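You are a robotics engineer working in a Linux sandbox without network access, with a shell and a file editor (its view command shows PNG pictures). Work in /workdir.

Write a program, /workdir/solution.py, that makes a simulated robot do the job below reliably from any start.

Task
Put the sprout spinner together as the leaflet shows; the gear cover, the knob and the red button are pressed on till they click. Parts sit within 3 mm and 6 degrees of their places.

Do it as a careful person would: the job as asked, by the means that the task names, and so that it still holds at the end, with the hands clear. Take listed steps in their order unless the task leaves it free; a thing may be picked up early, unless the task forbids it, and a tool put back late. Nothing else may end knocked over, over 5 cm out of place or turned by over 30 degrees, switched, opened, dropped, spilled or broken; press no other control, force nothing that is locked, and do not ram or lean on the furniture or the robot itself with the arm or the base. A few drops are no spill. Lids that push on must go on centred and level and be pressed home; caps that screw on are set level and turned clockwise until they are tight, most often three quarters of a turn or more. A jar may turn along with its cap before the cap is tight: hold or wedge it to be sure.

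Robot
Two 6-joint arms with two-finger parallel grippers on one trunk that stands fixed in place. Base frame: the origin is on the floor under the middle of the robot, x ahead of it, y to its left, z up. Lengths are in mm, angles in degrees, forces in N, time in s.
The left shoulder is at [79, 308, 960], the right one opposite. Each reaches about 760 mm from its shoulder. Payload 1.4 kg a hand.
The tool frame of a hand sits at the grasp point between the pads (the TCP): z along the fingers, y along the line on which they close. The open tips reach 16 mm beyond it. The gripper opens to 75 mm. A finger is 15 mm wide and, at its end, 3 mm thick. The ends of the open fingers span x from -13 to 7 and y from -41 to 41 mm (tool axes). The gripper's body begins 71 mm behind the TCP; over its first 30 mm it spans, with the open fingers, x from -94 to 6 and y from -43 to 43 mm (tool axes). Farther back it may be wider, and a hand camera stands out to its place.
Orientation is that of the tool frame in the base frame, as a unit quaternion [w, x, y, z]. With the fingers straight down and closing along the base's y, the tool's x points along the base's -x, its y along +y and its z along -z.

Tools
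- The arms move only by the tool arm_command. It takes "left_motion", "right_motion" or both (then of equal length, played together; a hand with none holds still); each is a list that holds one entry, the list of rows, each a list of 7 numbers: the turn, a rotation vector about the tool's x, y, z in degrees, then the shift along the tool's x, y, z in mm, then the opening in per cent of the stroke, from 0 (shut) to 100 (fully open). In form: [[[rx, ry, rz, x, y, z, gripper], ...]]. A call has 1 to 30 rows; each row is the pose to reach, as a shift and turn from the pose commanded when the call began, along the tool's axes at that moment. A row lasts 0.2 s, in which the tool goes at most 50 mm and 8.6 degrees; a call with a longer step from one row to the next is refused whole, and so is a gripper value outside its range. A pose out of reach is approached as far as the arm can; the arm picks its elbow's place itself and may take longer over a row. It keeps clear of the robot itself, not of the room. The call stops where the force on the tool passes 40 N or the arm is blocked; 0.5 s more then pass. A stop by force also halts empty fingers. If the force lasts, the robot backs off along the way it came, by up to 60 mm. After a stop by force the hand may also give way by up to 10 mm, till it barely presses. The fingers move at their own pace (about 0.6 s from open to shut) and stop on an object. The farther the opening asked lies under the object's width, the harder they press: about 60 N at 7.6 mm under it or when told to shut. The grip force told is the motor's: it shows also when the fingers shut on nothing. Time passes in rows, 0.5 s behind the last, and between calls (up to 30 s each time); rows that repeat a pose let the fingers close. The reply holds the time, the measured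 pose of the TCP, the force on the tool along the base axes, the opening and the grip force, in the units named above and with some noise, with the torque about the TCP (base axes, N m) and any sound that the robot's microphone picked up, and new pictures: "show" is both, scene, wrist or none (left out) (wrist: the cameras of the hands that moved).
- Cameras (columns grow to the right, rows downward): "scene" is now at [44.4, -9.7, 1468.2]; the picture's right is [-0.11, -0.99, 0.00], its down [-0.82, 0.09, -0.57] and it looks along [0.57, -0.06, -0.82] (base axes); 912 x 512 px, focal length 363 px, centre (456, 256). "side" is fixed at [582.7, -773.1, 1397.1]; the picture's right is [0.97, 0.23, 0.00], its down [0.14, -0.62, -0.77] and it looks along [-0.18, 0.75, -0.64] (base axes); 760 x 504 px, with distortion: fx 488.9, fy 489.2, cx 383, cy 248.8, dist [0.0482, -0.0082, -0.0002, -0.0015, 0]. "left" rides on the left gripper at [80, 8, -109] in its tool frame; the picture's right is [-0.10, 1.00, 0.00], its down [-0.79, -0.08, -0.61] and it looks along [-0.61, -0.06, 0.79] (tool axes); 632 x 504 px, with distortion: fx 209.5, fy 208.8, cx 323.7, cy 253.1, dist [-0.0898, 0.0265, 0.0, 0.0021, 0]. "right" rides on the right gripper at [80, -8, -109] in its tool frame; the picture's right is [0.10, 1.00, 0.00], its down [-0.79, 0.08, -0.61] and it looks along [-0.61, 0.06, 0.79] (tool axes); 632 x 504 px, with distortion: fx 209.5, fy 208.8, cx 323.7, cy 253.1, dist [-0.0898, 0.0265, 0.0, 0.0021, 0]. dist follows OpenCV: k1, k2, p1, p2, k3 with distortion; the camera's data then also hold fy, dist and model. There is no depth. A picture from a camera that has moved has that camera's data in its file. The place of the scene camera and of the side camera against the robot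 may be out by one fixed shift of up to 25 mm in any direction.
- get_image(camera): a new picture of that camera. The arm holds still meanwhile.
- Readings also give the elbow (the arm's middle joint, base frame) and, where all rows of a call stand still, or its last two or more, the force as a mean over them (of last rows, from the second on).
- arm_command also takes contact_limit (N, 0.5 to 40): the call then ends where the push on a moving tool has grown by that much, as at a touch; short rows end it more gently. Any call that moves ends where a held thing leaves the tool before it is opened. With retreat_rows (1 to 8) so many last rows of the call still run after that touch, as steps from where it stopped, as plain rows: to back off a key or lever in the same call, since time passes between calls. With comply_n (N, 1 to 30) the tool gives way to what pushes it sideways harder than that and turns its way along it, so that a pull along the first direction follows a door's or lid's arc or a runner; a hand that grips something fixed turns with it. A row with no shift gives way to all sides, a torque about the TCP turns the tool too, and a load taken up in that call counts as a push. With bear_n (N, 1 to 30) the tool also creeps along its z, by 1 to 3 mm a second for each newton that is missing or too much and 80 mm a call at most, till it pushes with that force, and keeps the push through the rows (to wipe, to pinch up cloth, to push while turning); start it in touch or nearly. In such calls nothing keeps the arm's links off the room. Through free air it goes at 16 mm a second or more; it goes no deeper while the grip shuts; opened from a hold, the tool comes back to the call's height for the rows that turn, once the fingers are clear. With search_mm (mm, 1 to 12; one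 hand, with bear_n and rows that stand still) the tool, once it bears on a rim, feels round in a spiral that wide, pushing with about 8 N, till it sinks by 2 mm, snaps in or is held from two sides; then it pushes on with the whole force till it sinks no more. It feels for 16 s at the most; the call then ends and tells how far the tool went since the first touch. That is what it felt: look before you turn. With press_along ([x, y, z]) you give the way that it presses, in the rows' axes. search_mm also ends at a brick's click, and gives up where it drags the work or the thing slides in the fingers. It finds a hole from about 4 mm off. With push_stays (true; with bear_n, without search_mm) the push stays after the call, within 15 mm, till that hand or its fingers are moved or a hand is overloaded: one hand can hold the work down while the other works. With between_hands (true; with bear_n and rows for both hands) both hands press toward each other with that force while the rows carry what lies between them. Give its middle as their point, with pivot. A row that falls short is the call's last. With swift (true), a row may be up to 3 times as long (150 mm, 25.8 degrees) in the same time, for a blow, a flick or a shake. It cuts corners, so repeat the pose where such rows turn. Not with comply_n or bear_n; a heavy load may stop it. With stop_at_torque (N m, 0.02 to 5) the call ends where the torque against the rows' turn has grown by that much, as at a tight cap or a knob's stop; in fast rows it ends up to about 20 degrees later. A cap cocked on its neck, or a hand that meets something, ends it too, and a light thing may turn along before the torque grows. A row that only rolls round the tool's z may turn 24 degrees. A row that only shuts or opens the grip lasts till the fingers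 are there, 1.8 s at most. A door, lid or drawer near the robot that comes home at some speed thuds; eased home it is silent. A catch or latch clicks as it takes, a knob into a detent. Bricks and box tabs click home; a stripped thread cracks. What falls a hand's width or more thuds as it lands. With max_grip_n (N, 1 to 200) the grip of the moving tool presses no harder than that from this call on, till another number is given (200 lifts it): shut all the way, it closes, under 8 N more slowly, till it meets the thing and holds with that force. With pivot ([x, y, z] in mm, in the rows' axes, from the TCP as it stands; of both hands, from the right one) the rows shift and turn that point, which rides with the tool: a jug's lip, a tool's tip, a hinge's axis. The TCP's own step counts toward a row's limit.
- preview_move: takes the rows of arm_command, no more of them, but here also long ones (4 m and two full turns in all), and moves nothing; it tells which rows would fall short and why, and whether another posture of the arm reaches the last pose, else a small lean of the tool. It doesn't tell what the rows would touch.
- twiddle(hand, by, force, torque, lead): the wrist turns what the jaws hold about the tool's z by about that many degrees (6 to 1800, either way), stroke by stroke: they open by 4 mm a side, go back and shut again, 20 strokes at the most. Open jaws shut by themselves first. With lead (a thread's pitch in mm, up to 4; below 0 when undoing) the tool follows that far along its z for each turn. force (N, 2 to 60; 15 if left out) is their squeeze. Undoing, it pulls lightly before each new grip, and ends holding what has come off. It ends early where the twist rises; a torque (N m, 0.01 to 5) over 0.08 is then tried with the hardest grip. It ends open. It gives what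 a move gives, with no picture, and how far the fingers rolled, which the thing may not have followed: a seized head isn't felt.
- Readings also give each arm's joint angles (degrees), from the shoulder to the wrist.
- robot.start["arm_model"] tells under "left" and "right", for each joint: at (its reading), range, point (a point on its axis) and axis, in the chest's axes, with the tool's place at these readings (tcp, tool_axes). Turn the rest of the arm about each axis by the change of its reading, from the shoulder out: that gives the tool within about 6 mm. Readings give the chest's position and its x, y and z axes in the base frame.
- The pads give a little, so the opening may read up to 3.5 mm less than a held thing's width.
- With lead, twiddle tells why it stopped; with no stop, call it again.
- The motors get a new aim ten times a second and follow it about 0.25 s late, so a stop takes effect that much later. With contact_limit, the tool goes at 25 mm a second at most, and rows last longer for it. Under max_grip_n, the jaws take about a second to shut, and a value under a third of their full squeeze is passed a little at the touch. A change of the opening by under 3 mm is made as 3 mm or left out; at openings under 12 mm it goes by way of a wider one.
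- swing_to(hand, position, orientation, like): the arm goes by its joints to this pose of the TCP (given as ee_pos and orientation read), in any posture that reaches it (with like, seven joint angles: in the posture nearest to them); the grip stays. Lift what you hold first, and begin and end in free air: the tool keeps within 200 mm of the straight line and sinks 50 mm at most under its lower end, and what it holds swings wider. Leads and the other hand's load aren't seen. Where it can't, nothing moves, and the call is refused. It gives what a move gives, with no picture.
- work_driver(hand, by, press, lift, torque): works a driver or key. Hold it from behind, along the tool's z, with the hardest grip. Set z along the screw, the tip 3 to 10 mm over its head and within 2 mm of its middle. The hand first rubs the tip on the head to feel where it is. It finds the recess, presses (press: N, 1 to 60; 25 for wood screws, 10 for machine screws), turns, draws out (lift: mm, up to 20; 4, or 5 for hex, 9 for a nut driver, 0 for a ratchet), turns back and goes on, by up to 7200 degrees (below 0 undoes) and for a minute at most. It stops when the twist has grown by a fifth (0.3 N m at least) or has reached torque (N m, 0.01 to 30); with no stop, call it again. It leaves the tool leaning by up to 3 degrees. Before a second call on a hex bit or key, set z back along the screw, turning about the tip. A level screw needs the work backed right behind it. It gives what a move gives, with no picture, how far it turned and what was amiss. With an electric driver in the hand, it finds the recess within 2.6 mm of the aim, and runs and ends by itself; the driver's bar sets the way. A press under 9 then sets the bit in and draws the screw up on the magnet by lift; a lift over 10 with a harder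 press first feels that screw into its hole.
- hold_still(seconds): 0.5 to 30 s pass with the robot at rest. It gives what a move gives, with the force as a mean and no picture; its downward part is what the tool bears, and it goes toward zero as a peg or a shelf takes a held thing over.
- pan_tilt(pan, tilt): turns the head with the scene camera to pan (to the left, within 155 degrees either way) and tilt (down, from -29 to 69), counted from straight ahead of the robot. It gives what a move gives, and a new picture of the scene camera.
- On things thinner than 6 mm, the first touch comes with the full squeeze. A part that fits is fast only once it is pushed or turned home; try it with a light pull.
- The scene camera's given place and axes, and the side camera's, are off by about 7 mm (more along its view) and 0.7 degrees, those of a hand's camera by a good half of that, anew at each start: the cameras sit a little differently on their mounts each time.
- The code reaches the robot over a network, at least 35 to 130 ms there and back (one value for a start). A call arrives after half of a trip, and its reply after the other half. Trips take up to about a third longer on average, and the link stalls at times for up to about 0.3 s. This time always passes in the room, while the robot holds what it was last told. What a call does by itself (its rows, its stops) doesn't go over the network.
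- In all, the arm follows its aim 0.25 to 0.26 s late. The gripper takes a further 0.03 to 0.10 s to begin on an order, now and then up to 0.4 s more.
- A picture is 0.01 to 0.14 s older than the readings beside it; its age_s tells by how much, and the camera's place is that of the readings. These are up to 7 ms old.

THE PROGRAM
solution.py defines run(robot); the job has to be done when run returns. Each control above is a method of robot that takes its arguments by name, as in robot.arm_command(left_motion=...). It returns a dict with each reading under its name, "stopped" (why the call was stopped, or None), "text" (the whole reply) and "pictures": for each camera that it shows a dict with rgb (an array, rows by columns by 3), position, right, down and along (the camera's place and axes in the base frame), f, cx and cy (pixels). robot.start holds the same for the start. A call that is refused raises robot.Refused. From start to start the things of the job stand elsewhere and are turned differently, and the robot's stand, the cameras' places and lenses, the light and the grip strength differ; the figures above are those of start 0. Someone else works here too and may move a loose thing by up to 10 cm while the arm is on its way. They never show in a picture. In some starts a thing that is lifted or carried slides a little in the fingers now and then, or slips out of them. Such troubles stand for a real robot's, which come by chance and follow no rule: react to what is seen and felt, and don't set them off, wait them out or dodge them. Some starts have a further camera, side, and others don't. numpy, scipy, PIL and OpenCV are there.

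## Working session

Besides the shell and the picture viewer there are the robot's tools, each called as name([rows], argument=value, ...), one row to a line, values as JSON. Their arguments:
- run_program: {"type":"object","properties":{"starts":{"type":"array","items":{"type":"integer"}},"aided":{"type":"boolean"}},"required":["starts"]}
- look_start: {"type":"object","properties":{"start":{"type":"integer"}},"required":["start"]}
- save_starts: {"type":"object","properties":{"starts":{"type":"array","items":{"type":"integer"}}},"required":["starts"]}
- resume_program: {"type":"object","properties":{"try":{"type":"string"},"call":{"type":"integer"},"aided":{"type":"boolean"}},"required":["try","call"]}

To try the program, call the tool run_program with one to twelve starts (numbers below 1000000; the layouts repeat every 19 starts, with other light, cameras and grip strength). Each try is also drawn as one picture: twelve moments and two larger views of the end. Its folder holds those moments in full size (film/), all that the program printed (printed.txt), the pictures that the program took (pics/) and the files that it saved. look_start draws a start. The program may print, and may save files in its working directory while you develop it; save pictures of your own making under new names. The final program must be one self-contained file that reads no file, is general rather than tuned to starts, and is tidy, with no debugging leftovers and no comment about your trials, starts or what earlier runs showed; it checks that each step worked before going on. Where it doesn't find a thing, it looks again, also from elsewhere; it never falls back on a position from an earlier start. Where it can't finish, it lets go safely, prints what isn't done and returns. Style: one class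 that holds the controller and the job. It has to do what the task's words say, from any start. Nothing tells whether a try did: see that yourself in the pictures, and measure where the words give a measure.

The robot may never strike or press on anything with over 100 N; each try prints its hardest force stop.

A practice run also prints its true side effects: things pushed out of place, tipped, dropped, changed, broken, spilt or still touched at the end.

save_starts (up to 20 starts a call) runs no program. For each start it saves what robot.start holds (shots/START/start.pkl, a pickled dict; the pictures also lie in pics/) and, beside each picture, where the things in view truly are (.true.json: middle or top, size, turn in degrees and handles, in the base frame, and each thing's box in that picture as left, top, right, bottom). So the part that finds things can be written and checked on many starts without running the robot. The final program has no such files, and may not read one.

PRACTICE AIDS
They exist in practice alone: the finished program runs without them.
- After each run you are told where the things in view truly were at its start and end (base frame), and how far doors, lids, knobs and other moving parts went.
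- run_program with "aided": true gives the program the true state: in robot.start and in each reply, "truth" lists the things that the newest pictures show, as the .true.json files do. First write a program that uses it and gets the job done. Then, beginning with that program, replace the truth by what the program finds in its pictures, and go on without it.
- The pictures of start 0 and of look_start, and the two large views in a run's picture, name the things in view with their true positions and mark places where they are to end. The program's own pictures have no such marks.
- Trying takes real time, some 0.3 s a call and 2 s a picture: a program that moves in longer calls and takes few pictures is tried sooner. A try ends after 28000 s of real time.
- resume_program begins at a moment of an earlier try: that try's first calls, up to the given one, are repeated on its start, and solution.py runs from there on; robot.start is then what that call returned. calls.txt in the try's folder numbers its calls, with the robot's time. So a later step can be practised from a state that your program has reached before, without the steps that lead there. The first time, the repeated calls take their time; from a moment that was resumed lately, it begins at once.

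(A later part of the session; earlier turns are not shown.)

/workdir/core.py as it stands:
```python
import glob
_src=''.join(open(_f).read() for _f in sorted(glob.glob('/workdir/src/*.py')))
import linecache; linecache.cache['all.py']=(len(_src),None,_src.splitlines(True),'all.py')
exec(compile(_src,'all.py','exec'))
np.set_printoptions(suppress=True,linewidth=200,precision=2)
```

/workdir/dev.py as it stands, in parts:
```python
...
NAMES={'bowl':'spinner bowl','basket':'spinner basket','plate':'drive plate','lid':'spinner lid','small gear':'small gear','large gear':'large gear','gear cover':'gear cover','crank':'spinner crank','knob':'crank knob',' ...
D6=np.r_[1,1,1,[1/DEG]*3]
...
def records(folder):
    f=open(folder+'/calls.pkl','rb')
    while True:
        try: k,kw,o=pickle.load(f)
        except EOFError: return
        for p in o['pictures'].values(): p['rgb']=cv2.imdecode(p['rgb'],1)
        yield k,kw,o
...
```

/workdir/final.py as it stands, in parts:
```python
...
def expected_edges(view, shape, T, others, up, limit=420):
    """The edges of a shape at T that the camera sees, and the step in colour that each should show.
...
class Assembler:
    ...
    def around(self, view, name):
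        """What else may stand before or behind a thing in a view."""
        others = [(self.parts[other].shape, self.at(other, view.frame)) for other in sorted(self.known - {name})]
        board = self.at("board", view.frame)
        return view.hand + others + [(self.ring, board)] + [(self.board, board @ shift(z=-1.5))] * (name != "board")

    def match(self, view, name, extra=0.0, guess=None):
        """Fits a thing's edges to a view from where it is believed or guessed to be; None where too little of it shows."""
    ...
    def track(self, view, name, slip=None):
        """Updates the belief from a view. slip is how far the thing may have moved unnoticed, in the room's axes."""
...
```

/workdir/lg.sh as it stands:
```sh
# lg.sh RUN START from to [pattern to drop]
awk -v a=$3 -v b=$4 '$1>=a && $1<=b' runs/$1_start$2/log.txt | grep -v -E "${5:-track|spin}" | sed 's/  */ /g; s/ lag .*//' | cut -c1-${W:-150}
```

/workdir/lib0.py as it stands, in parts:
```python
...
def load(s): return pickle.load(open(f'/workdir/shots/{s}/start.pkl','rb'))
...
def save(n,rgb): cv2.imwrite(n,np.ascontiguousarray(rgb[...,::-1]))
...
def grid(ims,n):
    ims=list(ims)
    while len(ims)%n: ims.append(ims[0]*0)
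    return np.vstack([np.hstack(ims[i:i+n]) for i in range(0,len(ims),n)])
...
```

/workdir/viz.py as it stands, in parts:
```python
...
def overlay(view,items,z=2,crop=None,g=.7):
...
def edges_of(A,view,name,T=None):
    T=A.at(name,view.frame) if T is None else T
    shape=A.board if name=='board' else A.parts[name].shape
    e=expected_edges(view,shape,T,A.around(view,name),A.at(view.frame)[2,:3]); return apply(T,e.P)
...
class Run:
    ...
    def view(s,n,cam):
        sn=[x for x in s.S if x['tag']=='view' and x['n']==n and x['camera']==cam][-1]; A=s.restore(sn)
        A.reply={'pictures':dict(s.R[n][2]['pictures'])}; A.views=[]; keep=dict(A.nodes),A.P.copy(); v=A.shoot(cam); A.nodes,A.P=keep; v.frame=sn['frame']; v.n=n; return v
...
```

View /workdir/v/a.png

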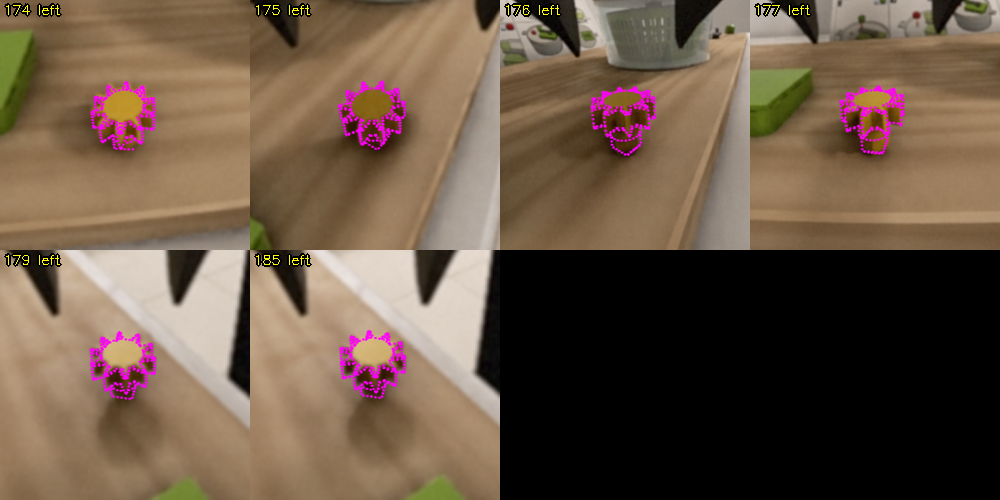

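```bash
cd /workdir && grep -E "FIT|PLAN|LYING|>>>|TAKE|IDENT button" runs/021_start44/log.txt | awk '$1>=490' | sed 's/  */ /g' | cut -c1-150 | head -40; echo; W=190 bash lg.sh 021 44 172 300 'spin|allow|track|board' | head -120
```

```text
512 FIT button
515 IDENT button 0.83 (660.7 254.4 756.4 y-0.1 t0.1) 0.5s
515 PLAN button None
515 PLAN button None
515 LYING button left cost 3.1 pitch 40/40 yaw -30/-58 w 20.0 to (443.5 210.4 756.4 y-28.2 t0.0) 0.5s
515 LYING button None
515 TAKE button
536 FIT button
538 IDENT button 1.05 (443.0 211.0 756.4 y-27.7 t0.0) 0.4s
538 PLAN button None
538 PLAN button None
538 LYING button left cost 0.1 pitch 10/10 yaw 47/-58 w 20.0 to (443.6 210.5 756.4 y-133.2 t0.0) 0.8s
538 LYING button right cost 4.7 pitch 40/40 yaw 47/-41 w 20.0 to (467.1 -269.5 756.4 y-115.7 t0.0) 0.4s
538 TAKE button
553 FIT button
555 IDENT button 1.0 (443.7 210.8 756.6 y-133.3 t0.0) 0.6s
555 PLAN button None
555 PLAN button None
555 LYING button left cost 0.1 pitch 10/10 yaw -43/-58 w 20.0 to (443.5 210.4 756.4 y-148.2 t0.0) 0.8s
555 LYING button right cost 4.9 pitch 40/40 yaw 47/-41 w 20.0 to (467.2 -269.7 756.4 y139.2 t0.0) 0.5s
555 TAKE button
572 FIT button
574 IDENT button 1.0 (443.4 209.9 756.6 y-148.4 t0.0) 0.6s
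574 PLAN button None
574 PLAN button None
574 LYING button left cost 0.1 pitch 10/10 yaw -58/-58 w 20.0 to (443.5 210.4 756.4 y-148.2 t0.0) 0.9s
574 LYING button right cost 4.6 pitch 40/40 yaw 47/-41 w 20.0 to (467.1 -269.7 756.4 y124.2 t0.0) 0.5s
574 TAKE button
587 FIT button
589 IDENT button 1.03 (443.1 209.7 756.6 y-148.4 t0.0) 0.6s
589 PLAN button None
589 PLAN button None
589 LYING button left cost 0.1 pitch 10/10 yaw 47/77 w 20.0 to (443.5 210.4 756.4 y-118.2 t0.0) 0.9s
589 LYING button right cost 4.5 pitch 40/40 yaw 47/-41 w 20.0 to (467.1 -269.7 756.4 y124.2 t0.0) 0.4s
589 TAKE button
602 FIT button
604 IDENT button 1.02 (443.5 210.1 756.4 y-117.0 t0.0) 0.4s
604 PLAN button None
604 PLAN button None
604 LYING button left cost 0.1 pitch 10/10 yaw 33/77 w 20.0 to (443.5 210.3 756.5 y-73.2 t0.0) 0.7s

173 square small gear [ 36. -36. -72. 72.] [0.25 0.21 0.21 0.18] (424.6 98.0 755.6 y25.3 t0.2)
173 PLAN small gear left cost 2.0 pitch 30/30 yaw -83/-93 w 22.8 to (449.5 -10.2 823.7 y14.8 t0.0) 0.2s
173 TAKE small gear
176 settle 2 miss 0.61 dz 0.6
179 settle 2 miss 0.74 dz 0.5
180 glide -16.3 went -15.6 over 0.6 F [0.4 0.2 1.1] 
180 descend left -0.2
181 grip 0 w 21.6 f 55.1
181 load small gear False [ 0.6 -0.1 -0.6 0.1 0.2 -0.3] w 21.6 
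182 glide 20.0 went 9.8 over -11.1 F [ 0.4 -0.3 -2.5] 
183 glide 5.0 went 5.1 over -11.0 F [-0.6 0.2 -3. ] 
183 load small gear True [-1.2 -0.2 -0.8 0.4 0.6 0.7] w 21.6 
183 INSERT small gear
184 >>> the left hand has met something
184 LYING small gear left cost 1.9 pitch 31/31 yaw -90/46 w 22.8 to (442.5 306.9 755.4 y153.2 t0.0) 0.2s
185 regain [-1.37 3.01 1.11 -0.19 2.31 -0.12] [-0.13 0.03 0.18 -0.05 0.29 0.01]
186 load small gear True [-1.2 -0.4 -0.8 0.7 0.6 0.6] w 21.6 
187 settle 1 miss 0.79 dz 2.1
188 glide -7.0 went -6.5 over 0.5 F [0.8 0.2 0.8] 
189 glide -7.0 went -7.8 over -0.4 F [-0.4 -0.2 2.2] 
189 descend left 0.2
190 grip 31.6 w 31.7 f 0.1
191 glide 30.8 went 25.1 over -5.9 F [-0.6 0.2 -1.2] 
191 FIT small gear
193 IDENT small gear 0.55 (441.6 308.6 755.7 y154.6 t0.2) 0.8s
195 square small gear [ 0. -72. 72. 36.] [0.22 0.18 0.17 0.13] (442.0 308.2 755.8 y154.1 t0.3)
195 PLAN small gear left cost 0.2 pitch 20/20 yaw -62/-21 w 22.8 to (449.8 -10.3 824.2 y-165.2 t0.1) 0.2s
195 TAKE small gear
197 settle 1 miss 0.56 dz -0.9
199 glide -14.5 went -13.5 over 1.0 F [-0.1 0.8 0.3] 
199 descend left 0.2
200 grip 0 w 21.6 f 55.0
200 load small gear False [-1.1 -0.1 0.6 0.2 -0.2 0.3] w 21.6 
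201 glide 20.2 went 15.2 over -5.8 F [ 0.4 -0.2 0.2] 
201 load small gear False [-1.1 -0.1 0.6 0.2 -0.2 0.3] w 21.6 
201 >>> the small gear is not in the hand as it should be
201 LYING small gear left cost 0.1 pitch 19/20 yaw -62/-44 w 22.8 to (443.0 306.9 755.8 y171.7 t0.0) 0.2s
202 load small gear True [-2.5 -0.2 0.2 0.5 0.2 0.9] w 21.6 
203 settle 1 miss 0.04 dz -0.3
204 glide -7.0 went -5.5 over 1.5 F [0.4 0.6 1. ] 
205 glide -7.0 went -7.0 over 1.5 F [-1. 0.5 2.4] 
205 descend left -0.3
206 grip 31.6 w 31.7 f 0.1
207 glide 31.2 went 26.5 over -4.5 F [-0.2 -0.6 -1.5] 
207 FIT small gear
209 IDENT small gear 0.53 (443.6 307.7 755.7 y174.9 t0.2) 0.8s
211 square small gear [ 0. 72. -36. -72.] [0.3 0.2 0.18 0.17] (443.6 307.7 755.7 y174.2 t0.2)
211 PLAN small gear left cost 0.2 pitch 20/20 yaw -78/-57 w 22.8 to (449.9 -10.4 824.3 y-165.2 t0.1) 0.3s
211 TAKE small gear
214 settle 1 miss 0.31 dz 0.3
216 glide -15.9 went -14.9 over 0.9 F [0.3 0.6 1.5] 
216 descend left 0.1
217 grip 0 w 21.2 f 54.6
217 load small gear True [-1.8 0.1 0.6 0.2 0.3 1.5] w 21.2 
218 glide 21.0 went 14.9 over -6.1 F [-0.7 0.2 -0.7] 
218 load small gear True [-1.9 0. 0.5 0.4 0.2 1.8] w 21.2 
218 INSERT small gear
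219 >>> the bowl is no longer where it was
219 STACK
224 spot lid [ 619. -357. 840.]
228 spot lid [ 441. -361. 840.]
232 spot lid [ 475. -123. 840.]
234 >>> the bowl is not to be seen
234 LYING small gear left cost 0.1 pitch 62/20 yaw 10/-42 w 22.8 to (467.0 318.9 756.1 y-152.3 t0.0) 0.2s
235 load small gear True [-2. 0. 0.5 0.5 0. 2.1] w 21.2 
237 settle 2 miss 1.13 dz 1.0
238 glide -7.0 went -6.7 over 0.3 F [0.6 0.2 0.7] 
239 glide -7.0 went -6.5 over 0.7 F [ 0.1 -0.9 1.8] 
239 descend left 0.2
240 grip 31.2 w 31.3 f 0.0
241 glide 31.3 went 23.6 over -7.4 F [ 0.2 -0.3 -0.3] 
242 glide 5.0 went 5.0 over -7.4 F [ 0.3 0.8 -0.9] 
242 FIT small gear
245 IDENT small gear 0.52 (467.0 318.1 756.2 y-151.5 t0.2) 0.9s
247 square small gear [ 0. -72. 72. -36.] [0.28 0.24 0.23 0.18] (467.1 318.4 756.4 y-151.5 t0.2)
247 PLAN small gear left cost 0.2 pitch 20/20 yaw 65/-39 w 22.8 to (449.6 -11.0 824.7 y104.9 t0.1) 0.3s
247 TAKE small gear
249 settle 1 miss 0.27 dz -0.4
251 glide -15.6 went -14.9 over 0.8 F [ 0.5 -0.2 0.3] 
251 descend left -0.1
252 grip 0 w 21.2 f 55.5
252 load small gear True [-0.4 0.1 -0.4 -0.2 0.3 0.3] w 21.2 
253 glide 20.8 went 13.4 over -7.6 F [-0.1 -0.2 -1.7] 
254 glide 5.0 went 5.2 over -7.4 F [ 0.5 0.6 -1.3] 
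254 load small gear True [-0.7 -0.1 -0.5 -0.1 0.3 0.2] w 21.2 
254 INSERT small gear
256 >>> the bowl is no longer where it was
256 STACK
261 spot lid [505. -21. 841.]
263 STACK found (501.6 -20.6 757.3 y-152.8 t0.2)
263 LYING small gear left cost 0.1 pitch 62/20 yaw 10/-42 w 22.8 to (467.2 318.9 756.3 y101.4 t0.0) 0.2s
264 load small gear True [-0.7 -0. -0.6 -0.1 0.2 0.1] w 21.2 
265 settle 1 miss 0.90 dz 0.5
266 glide -7.0 went -6.5 over 0.5 F [0.9 0. 0. ] 
267 glide -7.0 went -6.6 over 0.8 F [0.4 0.7 2.1] 
267 descend left -0.1
268 grip 31.2 w 31.3 f 0.0
269 glide 31.1 went 24.5 over -6.5 F [-0.6 0.5 -1.1] 
269 FIT small gear
272 IDENT small gear 0.54 (466.0 318.3 756.3 y-3.9 t0.1) 0.8s
274 square small gear [-72. 0. -36. 36.] [0.28 0.24 0.2 0.2 ] (466.0 318.4 756.3 y-76.4 t0.1)
274 PLAN small gear left cost 1.2 pitch 30/30 yaw -76/-62 w 22.8 to (501.6 -21.7 825.2 y-61.8 t0.3) 0.3s
274 TAKE small gear
281 settle 5 miss 0.31 dz -1.0
283 glide -14.5 went -13.3 over 1.1 F [-0.9 -0.3 0.4] 
284 glide -1.1 went -0.4 over 1.9 F [-0.4 0.7 0.1] 
284 descend left -0.1
285 grip 0 w 21.6 f 54.7
285 load small gear True [-1.2 0.3 -0.1 -0.1 0.5 1.5] w 21.6 
286 glide 21.8 went 14.6 over -6.4 F [-0.2 -0.7 -1. ] 
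286 load small gear True [-1.2 0.3 -0.2 -0.2 0.7 1.7] w 21.6 
286 INSERT small gear
287 load small gear True [-1.3 0.3 -0. -0.3 0.7 1.8] w 21.6 (2.3 1.1 30.7 y90.6 t0.3)
293 settle 6 miss 0.15 dz 0.9
294 load small gear True [-1.4 0.3 0. -0.3 0.6 1.8] w 21.6 (0.2 0.7 11.7 y90.7 t0.1)
295 glide -8.7 went -5.2 over 3.6 F [ 0.4 -0.4 1. ] (-0.7 2.1 6.6 y90.8 t0.5)
296 glide -5.0 went -5.9 over 2.7 F [-6.7 4.6 0. ] (-0.1 1.9 0.7 y90.9 t0.5)
297 glide -5.0 went -2.5 over 5.2 F [0.7 0.5 0.2] (-0.4 2.0 -1.8 y91.0 t0.4)
298 glide -3.8 went -0.2 over 8.8 F [ 0.6 -1.2 3.2] (-0.7 2.6 -1.9 y91.0 t0.6)
299 load small gear False [-1.4 0.3 0. -0.3 0.6 1.8] w 21.6 (-0.3 3.0 -1.6 y91.1 t0.6)
```

```bash
cd /workdir && cat > tr.py <<'E'
"tr.py RUN START name [from to]: changes of a thing's true pose"
from dev import *
a=sys.argv; name=NAMES[a[3].replace('_',' ')]; last=None; lo,hi=(int(a[4]),int(a[5])) if len(a)>4 else (0,1e9)
f=open(f'runs/{a[1]}_start{a[2]}/calls.pkl','rb'); k=-1
while True:
    try: c,kw,o=pickle.load(f); k+=1
    except EOFError: break
    for t in o.get('truth') or []:
        if t['name']==name and lo<=k<=hi:
            now=np.r_[t['centre'],t['yaw'],t.get('tilt',0)]
            if last is None or abs(now-last).max()>1.5: print(k,now); last=now
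E
python tr.py 021 44 bowl; python tr.py 021 26 bowl;  python tr.py 021 56 bowl; python - <<'E'
from dev import *
for k,(c,kw,o) in enumerate(records('runs/021_start44')):
    if k in (183,184,185): print(k,o['left_ee_pos'],o['left_wrist_force'],o['left_torque'],o['left_joint angles'])
    if k>186: break
E
W=190 bash lg.sh 021 44 219 234 'spin|allow' | grep -v "gear cover\|board" | head -40
```

```text
0 [574. -30. 799. -90.   0.]
50 [577. -34. 800. -94.   1.]
51 [567. -39. 804. -94.   2.]
52 [567. -39. 808. -94.   3.]
53 [567. -39. 812. -94.   3.]
54 [441. -23. 818. -77.   2.]
55 [442.  -8. 814. -75.   1.]
56 [443. -11. 810. -76.   1.]
57 [444. -10. 804. -76.   1.]
58 [444. -10. 800. -76.   1.]
182 [442.  -8. 802. -74.   3.]
183 [441.  -7. 804. -75.   5.]
184 [ 454.  -48.  831. -114.   65.]
185 [ 452.  -48.  831. -113.   65.]
186 [ 447.  -48.  831. -104.   64.]
219 [ 446.  -66.  831. -104.   64.]
221 [445. -51. 831. -99.  52.]
222 [ 428.  -38.  830. -108.   44.]
223 [ 472.  -98.  830. -177.   68.]
233 [ 497.  -21.  799. -153.    0.]
0 [574.  20. 799. -90.   0.]
45 [574.  15. 800. -94.   1.]
46 [564.  21. 805. -94.   3.]
47 [565.  21. 810. -94.   3.]
48 [439.  -8. 818. -53.   2.]
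49 [445. -11. 814. -53.   1.]
50 [445. -11. 809. -53.   1.]
51 [445. -12. 803. -53.   1.]
52 [445. -12. 801. -52.   1.]
54 [445. -13. 799. -52.   0.]
57 [538. -36. 799. -52.   0.]
68 [534. -47. 802. -62.   3.]
69 [527. -41. 803. -62.   4.]
70 [523. -38. 805. -62.   5.]
71 [524. -38. 811. -62.   5.]
72 [438.  -6. 814. -47.   3.]
73 [443. -13. 817. -47.   1.]
74 [443. -13. 812. -47.   1.]
75 [443. -13. 804. -47.   1.]
76 [442. -13. 800. -47.   1.]
0 [526.  49. 799. -90.   0.]
22 [533.  51. 802. -85.   3.]
23 [529.  55. 810. -85.   4.]
24 [529.  57. 814. -85.   4.]
25 [438.   3. 812. -73.   3.]
26 [445.  -4. 812. -73.   0.]
27 [444.  -4. 807. -73.   1.]
28 [444.  -4. 800. -73.   1.]
183 [413.8, 103.3, 800.6] [-0.6, 0.2, -3.0] [0.0, -0.02, -0.02] [23.2, 32.4, 0.0, 106.3, 27.3, 63.4, -56.6]
184 [462.2, 6.3, 910.3] [1.9, 3.8, 8.2] [0.1, 0.03, -0.02] [32.0, 39.1, 0.0, 69.4, 51.5, 65.6, -55.3]
185 [463.9, 7.6, 911.3] [2.8, -1.0, -0.3] [0.0, 0.02, 0.05] [31.9, 38.9, 0.0, 69.3, 51.5, 65.9, -55.3]
219 track left lid NO q0.05 c1.00 s0 d[-0.4 0.2 -0. -0.1 -0.1 0.1]
219 track left bowl NO q0.01 c1.00 s0 d[-0. -0. 0. -0. 0. -0.]
219 >>> the bowl is no longer where it was
219 STACK
222 track right lid NO q0.09 c1.00 s2 d[-8.1 -0.4 -0.6 0. 1.7 -0.8]
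222 track right lid NO q0.06 c1.00 s6 d[-13. -2.5 -3.7 -0.1 2.4 -1.3]
224 spot lid [ 619. -357. 840.]
226 track right lid NO q0.03 c1.00 s0 d[ 1.6 0.8 1.4 0. -0.5 0.2]
226 track right lid NO q0.05 c1.00 s1 d[ 5.4 1.7 2.8 -0.1 1.3 -0.5]
228 track left bowl NO q0.09 c1.00 s2 d[ 1.9 5. 4. 0.3 -1.7 1.8]
228 spot lid [ 441. -361. 840.]
231 track right lid NO q0.06 c1.00 s11 d[19.5 0.4 -0. 0.1 1.1 -0.5]
231 track right lid NO q0.09 c1.00 s5 d[-9.4 -5.3 -8.3 0. -0.5 0.3]
232 track right bowl NO q0.09 c1.00 s2 d[ 2.8 4.2 4. 0.2 -1.4 1.3]
232 spot lid [ 475. -123. 840.]
234 track right lid NO q0.10 c1.00 s1 d[ 3.6 0.9 1.6 -0. 1.9 -1. ]
234 track right lid NO q0.07 c1.00 s1 d[ 0.3 2. 3.4 0. -2.3 1.4]
234 >>> the bowl is not to be seen
234 LYING small gear left cost 0.1 pitch 62/20 yaw 10/-42 w 22.8 to (467.0 318.9 756.1 y-152.3 t0.0) 0.2s
```

```bash
cd /workdir && W=150 bash lg.sh 021 26 160 170 'spin|allow|board|gear cover' | head -30; echo; W=150 bash lg.sh 021 56 104 113 'spin|allow|board|gear cover' | head -20;  echo; W=150 bash lg.sh 021 56 145 151 'spin|allow|board|gear cover' | head -20; for s in 40 24 26 29 30 33 34 55 56 44 65 32; do awk '/FIT basket/{f=1} /FIT small/{f=0} f' runs/021_start$s/log.txt | grep -E "track (left|right) bowl OK" | sed 's/.* q\([0-9.]*\) .*/\1/' | sort -n | awk -v s=$s '{a[NR]=$1} END{print s, NR, a[1], a[2], a[int(NR/2)], a[NR]}'; done
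```

```text
160 grip 0 w 2.4 f 57.9
160 track right lid OK q0.76 c1.00 s9 d[-0.2 2.2 -0. -0.1 0.4 -0.9] | q0.76 c1.00 s9 d[-0.2 2.3 -0.1 -0.1 0.4 -0.8]
160 load lid True [-1.9 -0.2 -2.5 0.3 -0.1 -0.8] w 2.4 
161 glide 19.6 went 7.4 over -13.6 F [ 0.3 0.2 -2.3] 
162 glide 5.0 went 4.9 over -13.8 F [ 0.4 0. -1.3] 
163 glide 5.0 went 5.2 over -13.5 F [ 0.3 -0.1 -0.6] 
163 track right lid OK q0.71 c1.00 s1 d[ 0.1 0.2 -0.3 0. -0. -0. ] | q0.71 c1.00 s1 d[ 0.2 0.2 -0.3 0. 0. -0. ]
163 load lid True [-1.9 -0.1 -2.6 0.3 -0. -0.8] w 2.4 
163 INSERT lid
164 track right bowl NO -
164 >>> the bowl is no longer where it was
164 STACK
167 track left plate OK q0.62 c1.00 s0 d[ 0.2 -0.6 -0.7 -0.1 0.1 -0.2]
167 track left plate OK q0.56 c1.00 s3 d[ 1.1 -0.6 -0.5 -0.1 0.1 -0.2]
167 track left bowl OK q0.57 c1.00 s1 d[ 0.5 -0. -0.3 0. 1.6 -0.8]
167 track left basket OK q0.20 c1.00 s0 d[-0. -0. 0.1 0.1 0. 0. ]
167 track left plate OK q0.62 c1.00 s2 d[-0.5 0.1 0.1 -0. -0. -0. ]
167 track left bowl OK q0.71 c1.00 s0 d[-0.1 0. -0.1 -0. 0. 0. ]
167 track left basket NO q0.09 c1.00 s0 d[-0. -0. 0.1 0. -0. -0. ]
167 track left plate OK q0.56 c1.00 s1 d[ 0.2 0. 0.2 -0.1 -0. -0.1]
167 STACK found (437.3 -10.3 756.7 y-46.8 t0.3)
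167 LYING lid right cost 0.1 pitch 61/10 yaw -9/-268 w 3.0 to (597.4 -280.3 756.1 y-42.2 t0.0) 0.1s
168 track right bowl NO -
168 track right lid OK q0.67 c1.00 s1 d[ 0.2 0.3 -0.4 -0. 0.1 -0. ] | q0.67 c1.00 s2 d[ 0.2 0.3 -0.4 -0. 0.1 0. ]
168 load lid True [-1.9 -0.1 -2.8 0.3 -0.1 -0.8] w 2.4 
170 settle 2 miss 0.66 dz 1.5

104 glide -16.4 went -14.6 over 1.8 F [ 0.4 -0.3 0.2] 
105 glide -1.9 went -3.0 over 0.7 F [-0.4 -0.4 0.2] 
105 descend left -1.9
106 grip 0 w 2.0 f 60.1
106 track right lid OK q0.80 c1.00 s5 d[ 0.1 0.1 -1.8 -0.1 1.2 -0.3] | q0.80 c1.00 s5 d[ 0. 0.1 -1.9 -0.1 1.2 -0.3]
106 load lid True [ 1.1 0.2 -2.3 -0.4 -0.1 -1.1] w 2.0 
107 glide 21.3 went 11.7 over -9.3 F [-1.3 -1.1 -0.6] 
108 glide 5.0 went 4.5 over -9.8 F [ 0.5 -0.2 -2.1] 
108 track right lid OK q0.77 c1.00 s2 d[-0.3 0.2 -0.9 0. -0. 0.1] | q0.77 c1.00 s2 d[-0.4 0.3 -1. 0. -0. 0.1]
108 load lid True [ 1.2 0.1 -2.6 -0.5 -0.1 -1.1] w 2.0 
108 INSERT lid
109 track right bowl NO -
109 >>> the bowl is no longer where it was
109 STACK
112 track left plate OK q0.64 c1.00 s1 d[-0.2 -0.3 -0.2 0. -1.1 0.2]
112 track left plate OK q0.65 c1.00 s8 d[ 1.6 -0. -1.6 0. -0.2 -0.1]
112 track left bowl OK q0.52 c1.00 s1 d[ 0.1 -0.3 -0.4 0.2 -0.6 0. ]
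112 track left basket NO q0.03 c1.00 s0 d[ 0. 0. -0.1 -0.1 -0. -0. ]
112 track left plate OK q0.64 c1.00 s1 d[-0.2 0. 0.4 -0.1 -0.1 -0. ]
112 track left bowl OK q0.60 c1.00 s1 d[-0.2 0.2 -0.3 -0.1 -0.1 0.1]

146 settle 6 miss 0.84 dz 0.3
147 track right bowl NO -
147 >>> the bowl is no longer where it was
147 STACK
150 track left plate OK q0.65 c1.00 s0 d[-0.5 -0.5 -0.7 -0. 0.5 -0.3]
150 track left plate OK q0.64 c1.00 s6 d[ 1.5 -0.5 -1.3 -0. 0.4 -0.3]
150 track left bowl OK q0.50 c1.00 s1 d[ 0.1 -0.3 -0.3 0.1 1.4 -0.6]
150 track left basket NO q0.03 c1.00 s0 d[ 0. 0. -0.1 -0.1 -0. -0. ]
150 track left plate OK q0.65 c1.00 s1 d[-0.1 0.1 0.3 -0. 0. -0. ]
150 track left bowl OK q0.61 c1.00 s1 d[-0.2 0.1 -0.1 -0.1 -0.2 0.2]
150 track left basket NO q0.03 c1.00 s1 d[ 0.1 0.1 -0.4 -0.2 -0.1 -0.1]
150 track left plate OK q0.64 c1.00 s2 d[ 0.4 0.2 -0.2 -0.1 0. -0.1]
150 STACK found (432.7 -6.0 760.5 y-72.8 t0.1)
150 LYING lid right cost 0.3 pitch 61/6 yaw -10/-78 w 3.0 to (543.0 -195.2 760.2 y-149.8 t0.0) 0.1s
151 track right bowl NO -
151 track right lid OK q0.71 c1.00 s0 d[-0. 0. 0. -0. -0. -0.] | q0.71 c1.00 s0 d[-0. 0. 0. -0. -0. -0.]
151 load lid True [ 3.8 -0.5 -0.2 -0.4 -4. -2.9] w 0.8 
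40 17 0.44 0.48 0.56 0.63
24 17 0.40 0.41 0.47 0.60
26 25 0.32 0.32 0.50 0.73
29 24 0.26 0.39 0.48 0.62
30 19 0.33 0.46 0.51 0.64
33 22 0.44 0.48 0.58 0.65
34 19 0.43 0.44 0.50 0.61
55 21 0.38 0.40 0.45 0.59
56 32 0.41 0.41 0.52 0.74
44 19 0.38 0.38 0.48 0.67
65 19 0.34 0.41 0.46 0.57
32 21 0.30 0.33 0.45 0.59
```

```bash
cd /workdir && cat viz.py | head -40; python - <<'E'
from viz import *
import viz
ims=[]
for run,n in (('021_start26',164),('021_start56',109),('021_start56',147)):
    r=Run('runs/'+run); v=r.view(n,'right'); A=r.A; A.track(v,'board')
    for name in ('bowl','plate','basket'):
        e=expected_edges(v,A.parts[name].shape,A.at(name,v.frame),A.around(v,name),A.at(v.frame)[2,:3])
        A.placed.append('bowl'); f=A.match(v,name); A.placed.pop()
        print(run,n,name,round(e.shown,2),round(e.trust.sum()),f and (round(f.quality,2),(gap(f.T,A.at(name,v.frame))*D6).round(1)))
    ims.append(overlay(v,[(edges_of(A,v,k),c) for k,c in (('bowl',(255,0,255)),('plate',(0,255,255)))],1,(100,60,540,440))[::-1,::-1])
save('v/a.png',grid(ims,3))
E
```

```text
from dev import *
from lib0 import save,grid,gam
def overlay(view,items,z=2,crop=None,g=.7):
    "items: (P in cam frame, colour)"
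    im=gam(np.clip(view.image,0,255),g); o=np.zeros(2)
    if crop is not None:
        x0,y0,x1,y1=[int(c) for c in crop]; im=cv2.getRectSubPix(im,(x1-x0,y1-y0),((x0+x1-1)/2,(y0+y1-1)/2)); o=np.array([x0,y0])
    im=cv2.resize(im,None,fx=z,fy=z,interpolation=cv2.INTER_CUBIC)
    for X,c in items:
        X=X[X[:,2]>10]
        for u in (project(view,X)-o+.5)*z-.5:
            if 0<=u[0]<im.shape[1]-1 and 0<=u[1]<im.shape[0]-1: cv2.circle(im,(int(u[0]*16),int(u[1]*16)),10,c,-1,cv2.LINE_AA,4)
    return im
def edges_of(A,view,name,T=None):
    T=A.at(name,view.frame) if T is None else T
    shape=A.board if name=='board' else A.parts[name].shape
    e=expected_edges(view,shape,T,A.around(view,name),A.at(view.frame)[2,:3]); return apply(T,e.P)
def show(A,view,names=None,z=1.5,crop=None):
    names=names or ['board',*A.known]
    return overlay(view,[(edges_of(A,view,n),(255,0,255) if n=='board' else (0,255,255)) for n in names],z,crop)
def near(A,view,name,n=320,T=None,m=1.25):
    T=A.at(name,view.frame) if T is None else T; p=A.parts[name]; c=apply(T,p.centre); u=project(view,c); r=int(max(m*p.radius*view.focal[0]/c[2],14))
    im=overlay(view,[(edges_of(A,view,name,T),(255,0,255))],n/(2*r),(int(u[0])-r,int(u[1])-r,int(u[0])+r,int(u[1])+r))
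    return cv2.resize(im,(n,n))[::-1,::-1].copy() if view.hand else cv2.resize(im,(n,n))
def text(im,s,y=14): 
    im=np.ascontiguousarray(im); cv2.putText(im,str(s),(3,y),0,.45,(0,0,0),3); cv2.putText(im,str(s),(3,y),0,.45,(255,255,0),1); return im
_P=make_parts(); core.make_parts=lambda:_P
def masks(v):
    im=np.zeros(v.image.shape,np.uint8)
    for k,c in dict(white=(255,255,255),grey=(90,90,200),wood=(140,90,40),green=(0,200,0),yellow=(255,230,0),red=(255,0,0)).items(): im[v.tints[k]]=c
    return im
def scene_of(folder):
    R=list(records(folder)); A=Assembler(Record(start=R[0][2])); A.read(R[5][2]);  A.add("scene camera", None, make_view(A.reply["pictures"]["scene"]).told, doubt(16, 16, 0.8, 0.8))
    A.add('board',None,shift(520,0,750),doubt(90,50,.01,7)); v=A.shoot('scene'); A.find_board(v); return A,v
def snaps(folder):
    f=open(folder+'/snaps.pkl','rb')
    while True:
        try: yield pickle.load(f)
        except EOFError: return
class Run:
021_start26 164 bowl 0.16 98 (np.float64(0.85), array([ 0.2,  1.1,  1.1,  0. ,  0.1, -0.2]))
021_start26 164 plate 0.0 0 None
021_start26 164 basket 0.02 11 None
021_start56 109 bowl 0.19 111 (np.float64(0.74), array([ 1.3,  0.5, -0.2,  0.1,  0. ,  0.1]))
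021_start56 109 plate 0.03 9 None
021_start56 109 basket 0.07 27 (np.float64(0.07), array([ 0.,  0.,  0.,  0.,  0., -0.]))
021_start56 147 bowl 0.21 119 (np.float64(0.67), array([ 0.7, -0. ,  0.5, -0.2,  0. ,  0.6]))
021_start56 147 plate 0.01 1 None
021_start56 147 basket 0.02 12 (np.float64(0.05), array([-0., -0., -0., -0.,  0.,  0.]))
```

View /workdir/v/a.png

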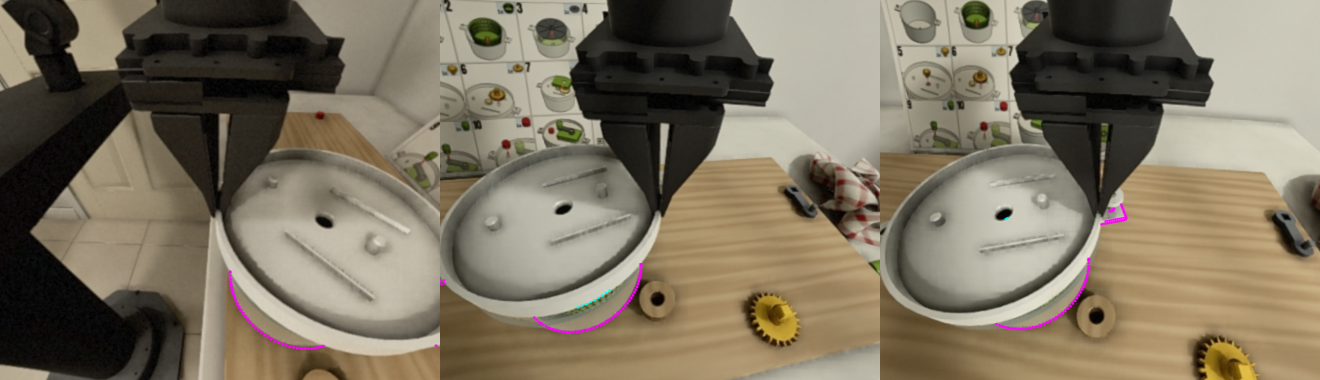

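```bash
cd /workdir && P='spin|allow|board|track.*(bowl|lid|cover|plate|basket|large)|settle'; echo 40; W=170 bash lg.sh 021 40 158 176 "$P" | grep -E "track|>>>|load|grip" | head -20; echo 40b; W=170 bash lg.sh 021 40 364 432 "$P|track" | head -64; echo 44;  W=170 bash lg.sh 021 44 200 202 "$P" | grep track;  W=170 bash lg.sh 021 44 298 300 "$P" | grep track
```

```text
40
158 track left small gear OK q0.18 c0.81 s4 d[-0.4 -0.3 -0.4 -0.3 -0.3 0.3]
160 track left small gear NO q0.19 c0.44 s1 d[ 0.2 -0.1 -0.5 -0.5 -0.3 -0.4] | q0.23 c0.29 s199 d[ 4.3 2.4 2.3 0. -2.2 1.4]
160 >>> the small gear is no longer where it was
163 track left small gear OK q0.30 c0.82 s1 d[-0.3 -0.1 -0.3 -0.1 0.1 0.2]
165 track left small gear OK q0.37 c0.95 s4 d[-0.3 0.4 -0.8 -0.3 0.4 0.3]
166 track left small gear OK q0.49 c0.93 s2 d[-0.3 0.6 -2.7 -0.2 0.6 0.3] | q0.50 c0.93 s6 d[-0.6 0.6 -3.1 0.1 0.2 -0.4]
170 track left small gear OK q0.48 c0.73 s1 d[-0.7 0.6 -0.8 0.1 -0.3 0.4]
173 grip 0 w 21.3 f 54.0
173 track left small gear NO q0.33 c0.38 s3 d[ 0. 1.2 -1.4 0.8 -1.4 0.3] | q0.34 c0.38 s5 d[-0.1 1.4 -0.8 0.5 -1.9 0.1]
173 load small gear False [-0.9 -0.1 -1.3 0.1 -0. -0.1] w 21.3 
174 track left small gear OK q0.40 c0.67 s4 d[-0.1 1.3 0.1 0.4 -0.9 0.1] | q0.41 c0.67 s5 d[-0.1 1.4 0.5 -0.1 -0.8 0. ]
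174 load small gear True [-2. -0.3 -1.8 0.5 0.2 0.4] w 21.3 
175 track left small gear NO q0.39 c0.50 s2 d[ 0. 0.4 -0.6 0.8 -0.1 -0.1] | q0.39 c0.49 s3 d[ 0. 0.5 -0.3 0.9 -0.1 0. ]
175 load small gear False [-2.1 -0.3 -1.7 0.5 0.2 0.4] w 21.3 (-0.6 -0.7 30.0 y0.3 t0.4)
175 >>> the small gear is not in the hand as it should be
176 track left small gear OK q0.44 c0.92 s0 d[-0. 0.1 0.3 -0.1 -0.2 0.1] | q0.44 c0.92 s1 d[-0. 0.2 0.6 -0.9 -0.2 0.1]
176 load small gear True [-2.2 -0.3 -1.7 0.6 0.1 0.4] w 21.3 
40b
365 load button True [ 0.1 0.4 -2. 0.7 -7.2 1.4] w 18.5 (-0.1 0.3 12.1 y75.0 t0.1)
366 glide -8.9 went -8.3 over 0.7 F [ 0.6 -0.2 0.6] (-0.6 0.1 3.9 y75.2 t0.1)
367 glide -5.0 went -3.4 over 2.3 F [0.4 0.6 2.3] (-0.3 0.2 0.5 y75.1 t0.2)
368 glide -5.0 went -0.2 over 7.1 F [0.6 0.9 3.2] (0.0 0.2 0.3 y75.1 t0.3)
369 load button True [ 0.1 0.4 -1.8 1. -7.5 1.6] w 18.5 (-0.1 -0.1 0.3 y75.1 t0.6)
370 press 8 ['gear cover', 'knob'] over 7.3 (-0.1 -0.4 0.6 y75.4 t0.5)
371 press 14 ['gear cover', 'knob'] over 7.4 (0.5 -0.3 0.7 y75.8 t0.3)
372 press 20 ['gear cover', 'knob'] over 7.4 (0.0 -0.5 0.7 y75.5 t0.4)
373 press 27 ['gear cover', 'knob'] over 7.2 (-0.0 -0.7 0.5 y75.6 t0.4)
373 WORK button 0 False 8 h 0.5
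374 glide 26.9 went 12.7 over -6.9 F [-0.2 -0.2 -0.3] (-0.4 -1.4 13.3 y75.6 t0.8)
375 load button True [ 0.2 0.5 -2.1 1.1 -7.8 1.7] w 18.5 (-0.4 -1.1 13.4 y75.5 t0.4)
377 load button True [ 0.3 0.5 -2.3 1.2 -8. 1.8] w 18.5 (0.4 -0.6 11.5 y74.7 t0.3)
382 load button True [ 0.5 0.5 -2.5 1.2 -8.1 1.9] w 18.5 (0.2 0.0 11.9 y74.8 t0.0)
383 glide -8.7 went -7.2 over 1.5 F [0. 0.6 0.1] (0.3 0.2 4.7 y74.9 t0.4)
384 glide -5.0 went -3.5 over 3.0 F [1. 0.3 2.3] (0.3 0.1 1.2 y74.9 t0.2)
385 glide -5.0 went -0.3 over 7.7 F [1.2 0.5 3.2] (0.4 0.1 0.9 y74.9 t0.4)
386 load button True [ 0.4 0.6 -2.4 1.4 -8.3 2. ] w 18.5 (-0.1 -0.5 0.8 y74.6 t0.5)
387 press 8 ['gear cover', 'knob'] over 7.8 (0.1 -0.5 0.9 y75.3 t0.2)
388 press 14 ['gear cover', 'knob'] over 7.8 (0.0 -0.5 0.9 y75.3 t0.1)
389 press 20 ['gear cover', 'knob'] over 7.9 (0.2 -0.8 1.0 y75.2 t0.3)
390 press 27 ['gear cover', 'knob'] over 7.8 (0.2 -0.6 1.0 y75.2 t0.3)
390 WORK button 1 False 8 h 1.0
391 glide 27.0 went 11.4 over -7.8 F [-0.2 0.9 -0.9] (-0.5 -2.2 12.4 y75.1 t0.7)
392 glide 5.0 went 5.8 over -7.0 F [ 0.8 -0.6 -0.9] (0.2 -1.8 18.2 y75.0 t0.5)
393 load button True [ 0.4 0.6 -2.5 1.5 -8.4 2. ] w 18.5 (0.3 -1.4 18.2 y75.0 t0.3)
396 load button True [ 0.5 0.6 -2.6 1.6 -8.5 2.1] w 18.5 (-0.3 0.2 11.4 y74.7 t0.2)
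397 glide -8.2 went -7.3 over 0.9 F [ 0.1 0.3 -0.2] (-0.3 0.0 4.1 y74.7 t0.2)
398 glide -5.0 went -3.0 over 2.9 F [1.2 0.3 2.6] (-0.1 -0.5 1.1 y74.6 t0.0)
399 glide -5.0 went -0.1 over 7.8 F [ 1. -0.5 3.9] (0.2 -0.6 1.0 y74.8 t0.3)
400 load button True [ 0.4 0.6 -2.4 1.8 -8.6 2.2] w 18.5 (-0.1 -0.6 0.9 y74.5 t0.3)
401 press 8 ['gear cover', 'knob'] over 7.6 (0.1 -0.7 0.8 y75.0 t0.3)
402 press 14 ['gear cover', 'knob'] over 7.8 (0.2 -0.6 1.1 y75.2 t0.5)
403 press 20 ['gear cover', 'knob'] over 7.9 (0.3 -1.5 1.1 y75.1 t0.7)
404 press 27 ['gear cover', 'knob'] over 8.0 (0.5 -1.4 1.2 y75.2 t0.4)
404 WORK button 2 False 8 h 1.2
405 glide 27.0 went 11.6 over -7.3 F [ 0.1 0.2 -1.4] (-0.2 -2.1 12.9 y75.0 t0.7)
406 glide 5.0 went 5.2 over -7.1 F [ 0.2 -0.7 -0.1] (0.0 -1.2 18.1 y74.8 t0.6)
406 >>> the button does not go onto its seat
406 LYING button left cost 15.1 pitch 29/20 yaw 60/66 w 20.0 to (443.0 129.6 756.0 y4.1 t8.9) 0.2s
407 load button True [ 0.4 0.6 -2.5 1.8 -8.6 2.2] w 18.5 
409 glide -7.0 went -6.1 over 0.9 F [-3.1 0.9 0.7] 
410 glide -6.5 went -6.7 over 0.8 F [-1.6 -0.5 0.7] 
410 descend left -1.0
411 grip 34.5 w 34.6 f 0.1
412 glide 31.7 went 24.6 over -6.4 F [-0.3 -0.4 0.1] 
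412 FIT button
414 IDENT button 1.0 (444.1 129.3 754.3 y4.8 t0.0) 0.6s
414 PLAN button left cost 0.7 pitch 20/20 yaw 50/59 w 20.0 to (391.8 1.9 835.6 y13.6 t0.1) 1.1s
414 TAKE button
419 glide -15.4 went -14.5 over 0.9 F [-0.7 0.3 0.8] 
419 descend left 0.1
420 grip 0 w 18.9 f 54.5
420 load button True [ 0.7 -0.2 0.3 0.4 -0. 0.3] w 18.9 
421 glide 21.2 went 14.4 over -6.6 F [ 1. -0.6 -1.9] 
421 load button True [ 0.7 -0.2 0.4 0.3 -0.1 0.2] w 18.9 
421 INSERT button
422 load button True [ 0.7 -0.2 0.7 0.3 -0.6 0.2] w 18.9 (-1.9 -0.8 28.4 y89.9 t1.3)
426 load button True [ 0.7 -0.2 0.8 0.2 -0.9 0. ] w 18.9 (-0.2 -0.3 9.1 y89.9 t0.2)
427 glide -5.9 went -3.2 over 2.7 F [ 0.2 -0.4 0.9] (-0.2 -0.3 5.9 y90.0 t0.4)
428 glide -5.0 went -2.0 over 5.7 F [ 0.9 -0.7 2.5] (0.9 0.6 3.9 y89.9 t0.2)
429 glide -3.3 went -0.7 over 8.3 F [1.2 0.8 3.4] (0.8 0.4 3.2 y90.0 t0.1)
430 load button True [ 0.6 -0.3 0.8 0.1 -1.3 -0.1] w 18.9 (0.4 0.9 3.2 y89.9 t0.5)
431 !! None ['heard: snap']
44
200 track left small gear NO q0.25 c0.57 s4 d[ 0.2 1.4 -0.6 0.7 -0.7 0.9] | q0.27 c0.54 s140 d[-0.1 1.4 -2.8 16.9 -1.5 -0.9]
201 track left small gear NO q0.34 c0.58 s5 d[ 0.1 1.4 0.4 0.7 -0.7 0.4] | q0.28 c0.56 s76 d[-0. 1.8 -3.6 13.5 -0.8 0.1]
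202 track left small gear OK q0.35 c0.81 s5 d[ 0.1 1.4 0.7 0.7 -0.9 0.4] | q0.35 c0.81 s7 d[ 0.1 1.6 1. -0.1 -1. 0.4]
299 track left small gear NO q0.29 c0.31 s0 d[-0. -0.1 -0. -0.2 0.4 -0. ] | q0.28 c0.30 s1 d[-0.1 -0. -0.3 -0.8 0.4 0. ]
300 track left small gear OK q0.38 c0.79 s0 d[-0. -0.1 0.2 -0.3 -0.2 -0.2] | q0.39 c0.79 s0 d[-0.1 -0.1 0.2 -0.3 -0.4 -0.4]
```

```bash
cd /workdir && P='spin|allow|board|track.*(bowl|lid|cover|plate|basket|large)|settle'; echo 55; W=170 bash lg.sh 021 55 306 400 "$P|track|glide" | head -44; echo 56; W=170 bash lg.sh 021 56 382 391 "$P" | head -24;  W=170 bash lg.sh 021 56 415 420 "$P" | head; echo 32;  W=170 bash lg.sh 021 32 1012 1023 "$P" | head -20
```

```text
55
306 grip 65.6 w 65.8 f 0.0
307 FIT crank
310 IDENT crank 0.25 (535.7 -415.1 741.3 y169.2 t0.2) 0.7s
312 square large gear [ 0. -81.82 81.82 -16.36] [0.19 0.18 0.18 0.17] (490.1 -32.6 837.3 y-74.7 t0.2)
312 PLAN crank right cost 8.8 pitch 50/50 yaw 19/-45 w 24.0 to (490.1 -32.6 856.9 y105.3 t0.2) 0.3s
312 TAKE crank
317 descend left -0.5
318 grip 0 w 16.8 f 51.5
319 grip 25.8 w 25.8 f 0.0
321 >>> the fingers did not close on the crank
321 FIT crank
323 IDENT crank 0.2 (533.7 -415.0 742.3 y166.2 t15.1) 0.7s
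325 square large gear [-81.82 -16.36 0. 81.82] [0.19 0.18 0.17 0.17] (490.0 -32.7 837.0 y-156.6 t0.2)
325 PLAN crank right cost 2.7 pitch 31/40 yaw 18/-37 w 24.0 to (489.9 -32.7 856.6 y113.4 t0.2) 0.2s
325 TAKE crank
331 descend left -1.7
332 grip 0 w 16.8 f 52.1
333 grip 25.8 w 25.8 f 0.0
335 >>> the fingers did not close on the crank
335 FIT crank
337 IDENT crank 0.2 (533.6 -415.1 742.4 y169.2 t19.3) 0.7s
339 square large gear [-16.36 81.82 0. -81.82] [0.18 0.17 0.17 0.17] (490.0 -32.7 836.9 y-173.0 t0.2)
339 PLAN crank right cost 27.0 pitch 26/20 yaw -10/7 w 13.6 to (490.0 -32.7 856.5 y-173.0 t0.2) 0.1s
339 PLAN crank right cost 3.2 pitch 21/10 yaw -10/-75 w 13.6 to (467.8 -266.9 756.8 y105.0 t0.0) 0.2s
339 TAKE crank
346 descend left 0.1
347 grip 0 w 5.0 f 52.6
348 grip 14.0 w 14.0 f 0.0
350 >>> the fingers did not close on the crank
350 FIT crank
352 IDENT crank 0.41 (492.0 -400.2 752.5 y-8.7 t90.4) 0.8s
354 square large gear [ 0. -81.82 81.82 16.36] [0.21 0.21 0.19 0.18] (490.0 -32.7 836.9 y-172.9 t0.3)
354 PLAN crank None
354 PLAN crank None
354 LYING crank None
354 LYING crank right cost 39.3 pitch 11/55 yaw -99/-37 w 66.0 to (445.8 -260.3 761.8 y52.6 t25.0) 0.3s
354 TAKE crank
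358 descend left -1.3
359 grip 0 w 64.4 f 52.1
359 load crank True [-0.6 0.1 -1.5 -0. -0. 0.1] w 64.4 
361 load crank True [-0.5 0.1 -1.7 -0.6 -0.5 -0.4] w 64.4 
362 load crank True [-0.5 0.1 -1.6 -0.9 -0.5 -0.5] w 64.4 
365 descend left -0.8
366 grip 75.0 w 75.0 f 0.0
56
382 glide 20.0 went 15.0 over -5.9 F [-0.6 0. -1.3] 
382 track left button OK q0.61 c0.73 s1 d[-0. -0. 3. 1.7 -0.3 -0.3] | q0.66 c0.73 s4 d[-0.2 -0.2 1.1 7.3 -0.8 -0.6]
382 load button True [ -4.4 -0.2 1.2 0.4 -12.2 0.1] w 18.8 
382 INSERT button
384 track left crank OK q0.59 c0.62 s1 d[-0.6 -0.1 0.4 0.1 -0. 0. ] | q0.77 c0.66 s20 d[-0.6 -0.1 0.6 2.1 -1.3 2.6]
384 track left knob OK q0.59 c0.98 s3 d[ 0.1 -1. 2.7 -1.8 -0.1 -0.1]
384 track left button OK q0.56 c0.78 s1 d[-0. 0.1 0.6 1.1 -0.1 -0.1] | q0.57 c0.76 s2 d[-0. 0.2 -0.8 3.7 -0.3 -0.3]
384 load button True [ -4.5 -0.2 1.3 0.5 -11.4 0. ] w 18.8 (-0.3 -0.3 28.2 y75.4 t1.2)
388 track left crank OK q0.60 c0.67 s2 d[-0.2 0.3 0.8 1. 0. -0.3] | q0.60 c0.59 s4 d[-0.2 0. 0. 1.6 0.6 -0. ]
388 track left knob NO q0.19 c0.53 s0 d[ 0. 0. 0.2 -0. 0. 0. ]
388 track left button OK q0.48 c0.63 s0 d[-0. -0.1 0.3 0.6 -0.1 -0.1] | q0.49 c0.63 s1 d[-0. -0.2 -0.1 2.9 -0.3 -0.2]
388 load button True [ -4.5 -0.2 1.3 0.5 -10.9 0. ] w 18.8 (0.1 -0.4 11.0 y74.8 t0.5)
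389 glide -7.8 went -4.6 over 3.2 F [1.6 0.6 1. ] (0.1 -0.6 6.4 y74.9 t0.3)
390 glide -5.0 went -0.3 over 7.9 F [ 1.2 -1.7 4.2] (0.3 -0.6 6.1 y74.9 t0.3)
391 track left crank NO q0.56 c0.19 s1 d[ 0. 0.2 0.6 0.7 0.2 -0.5] | q0.55 c0.19 s2 d[ 0.1 0. 0.1 1. 0.3 -0.7]
391 track left knob NO q0.16 c0.33 s0 d[0. 0.1 0.1 0.1 0. 0. ]
391 track left button NO q0.49 c0.58 s0 d[-0. 0.1 -0.7 0.6 -0.1 -0.1] | q0.49 c0.58 s0 d[-0.1 0.1 -1.4 1.9 -0.2 -0.2]
391 load button False [ -4.5 -0.2 1.3 0.5 -10.9 0. ] w 18.8 (0.3 -0.6 6.3 y75.0 t0.3)
391 >>> the button is not in the hand as it should be
391 LYING button left cost 0.1 pitch 9/9 yaw -73/69 w 20.0 to (413.6 167.5 758.8 y144.3 t0.0) 0.2s
415 track left crank NO q0.41 c0.48 s0 d[ 0. 0.1 0.3 0.4 0.3 -0.2] | q0.40 c0.47 s1 d[ 0.1 -0. 0. 0.5 0.4 -0.2]
415 track left knob OK q0.25 c0.68 s0 d[ 0.1 0. 0.4 -0. -0.1 -0.1]
415 track left button OK q0.48 c0.65 s0 d[-0. 0.1 -0.3 -0.2 0. -0. ] | q0.49 c0.65 s2 d[ 0. 0.2 -0. -2.1 0.2 0.1]
415 load button True [-2.3 0. -0. -0. -0.2 0.4] w 18.4 (-0.0 -0.3 11.2 y-119.9 t0.1)
416 glide -8.0 went -6.3 over 1.7 F [-0.1 0.7 0.5] (0.6 -0.5 5.0 y-119.7 t0.3)
417 glide -5.0 went -4.3 over 2.4 F [-0.2 0.9 1.4] (0.8 -0.4 0.7 y-119.7 t0.3)
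418 glide -5.0 went -0.5 over 6.9 F [0.9 0.1 4. ] (1.2 -0.5 0.1 y-119.7 t0.4)
419 glide -3.0 went -0.3 over 9.6 F [1.1 0.3 5.6] (1.1 -0.2 -0.2 y-119.6 t0.4)
420 track left crank OK q0.32 c0.60 s0 d[ 0.1 0. 0.1 0.1 -0. 0.3] | q0.34 c0.57 s1 d[ 0. -0. -0. 0.4 0.5 1.4]
420 track left knob NO q0.20 c0.42 s0 d[-0. -0.1 -0.1 -0.1 0. 0. ]
32
1012 IDENT button 0.92 (698.3 315.9 756.1 y-2.9 t0.0) 0.5s
1012 PLAN button left cost 4.0 pitch 40/40 yaw -3/-17 w 20.0 to (447.1 20.9 836.5 y-17.1 t0.3) 0.3s
1012 TAKE button
1013 track left button OK q0.81 c1.00 s2 d[-1.7 -0.2 0.2 -0.5 -0.1 0.2] | q0.81 c1.00 s3 d[-1.8 -0.1 0.1 -0.7 -0.1 0.1]
1018 track left button OK q0.74 c0.99 s0 d[-0.6 0.1 1.4 -0.3 -0. 0.1]
1022 glide -13.6 went -6.6 over 7.0 F [-0.7 1. 0.5] 
1022 descend left 6.2
1023 glide 35.0 went 22.0 over -6.0 F [-0.8 -0.2 -1. ] 
1023 >>> the fingers met something on their way to the button
1023 FIT button
```

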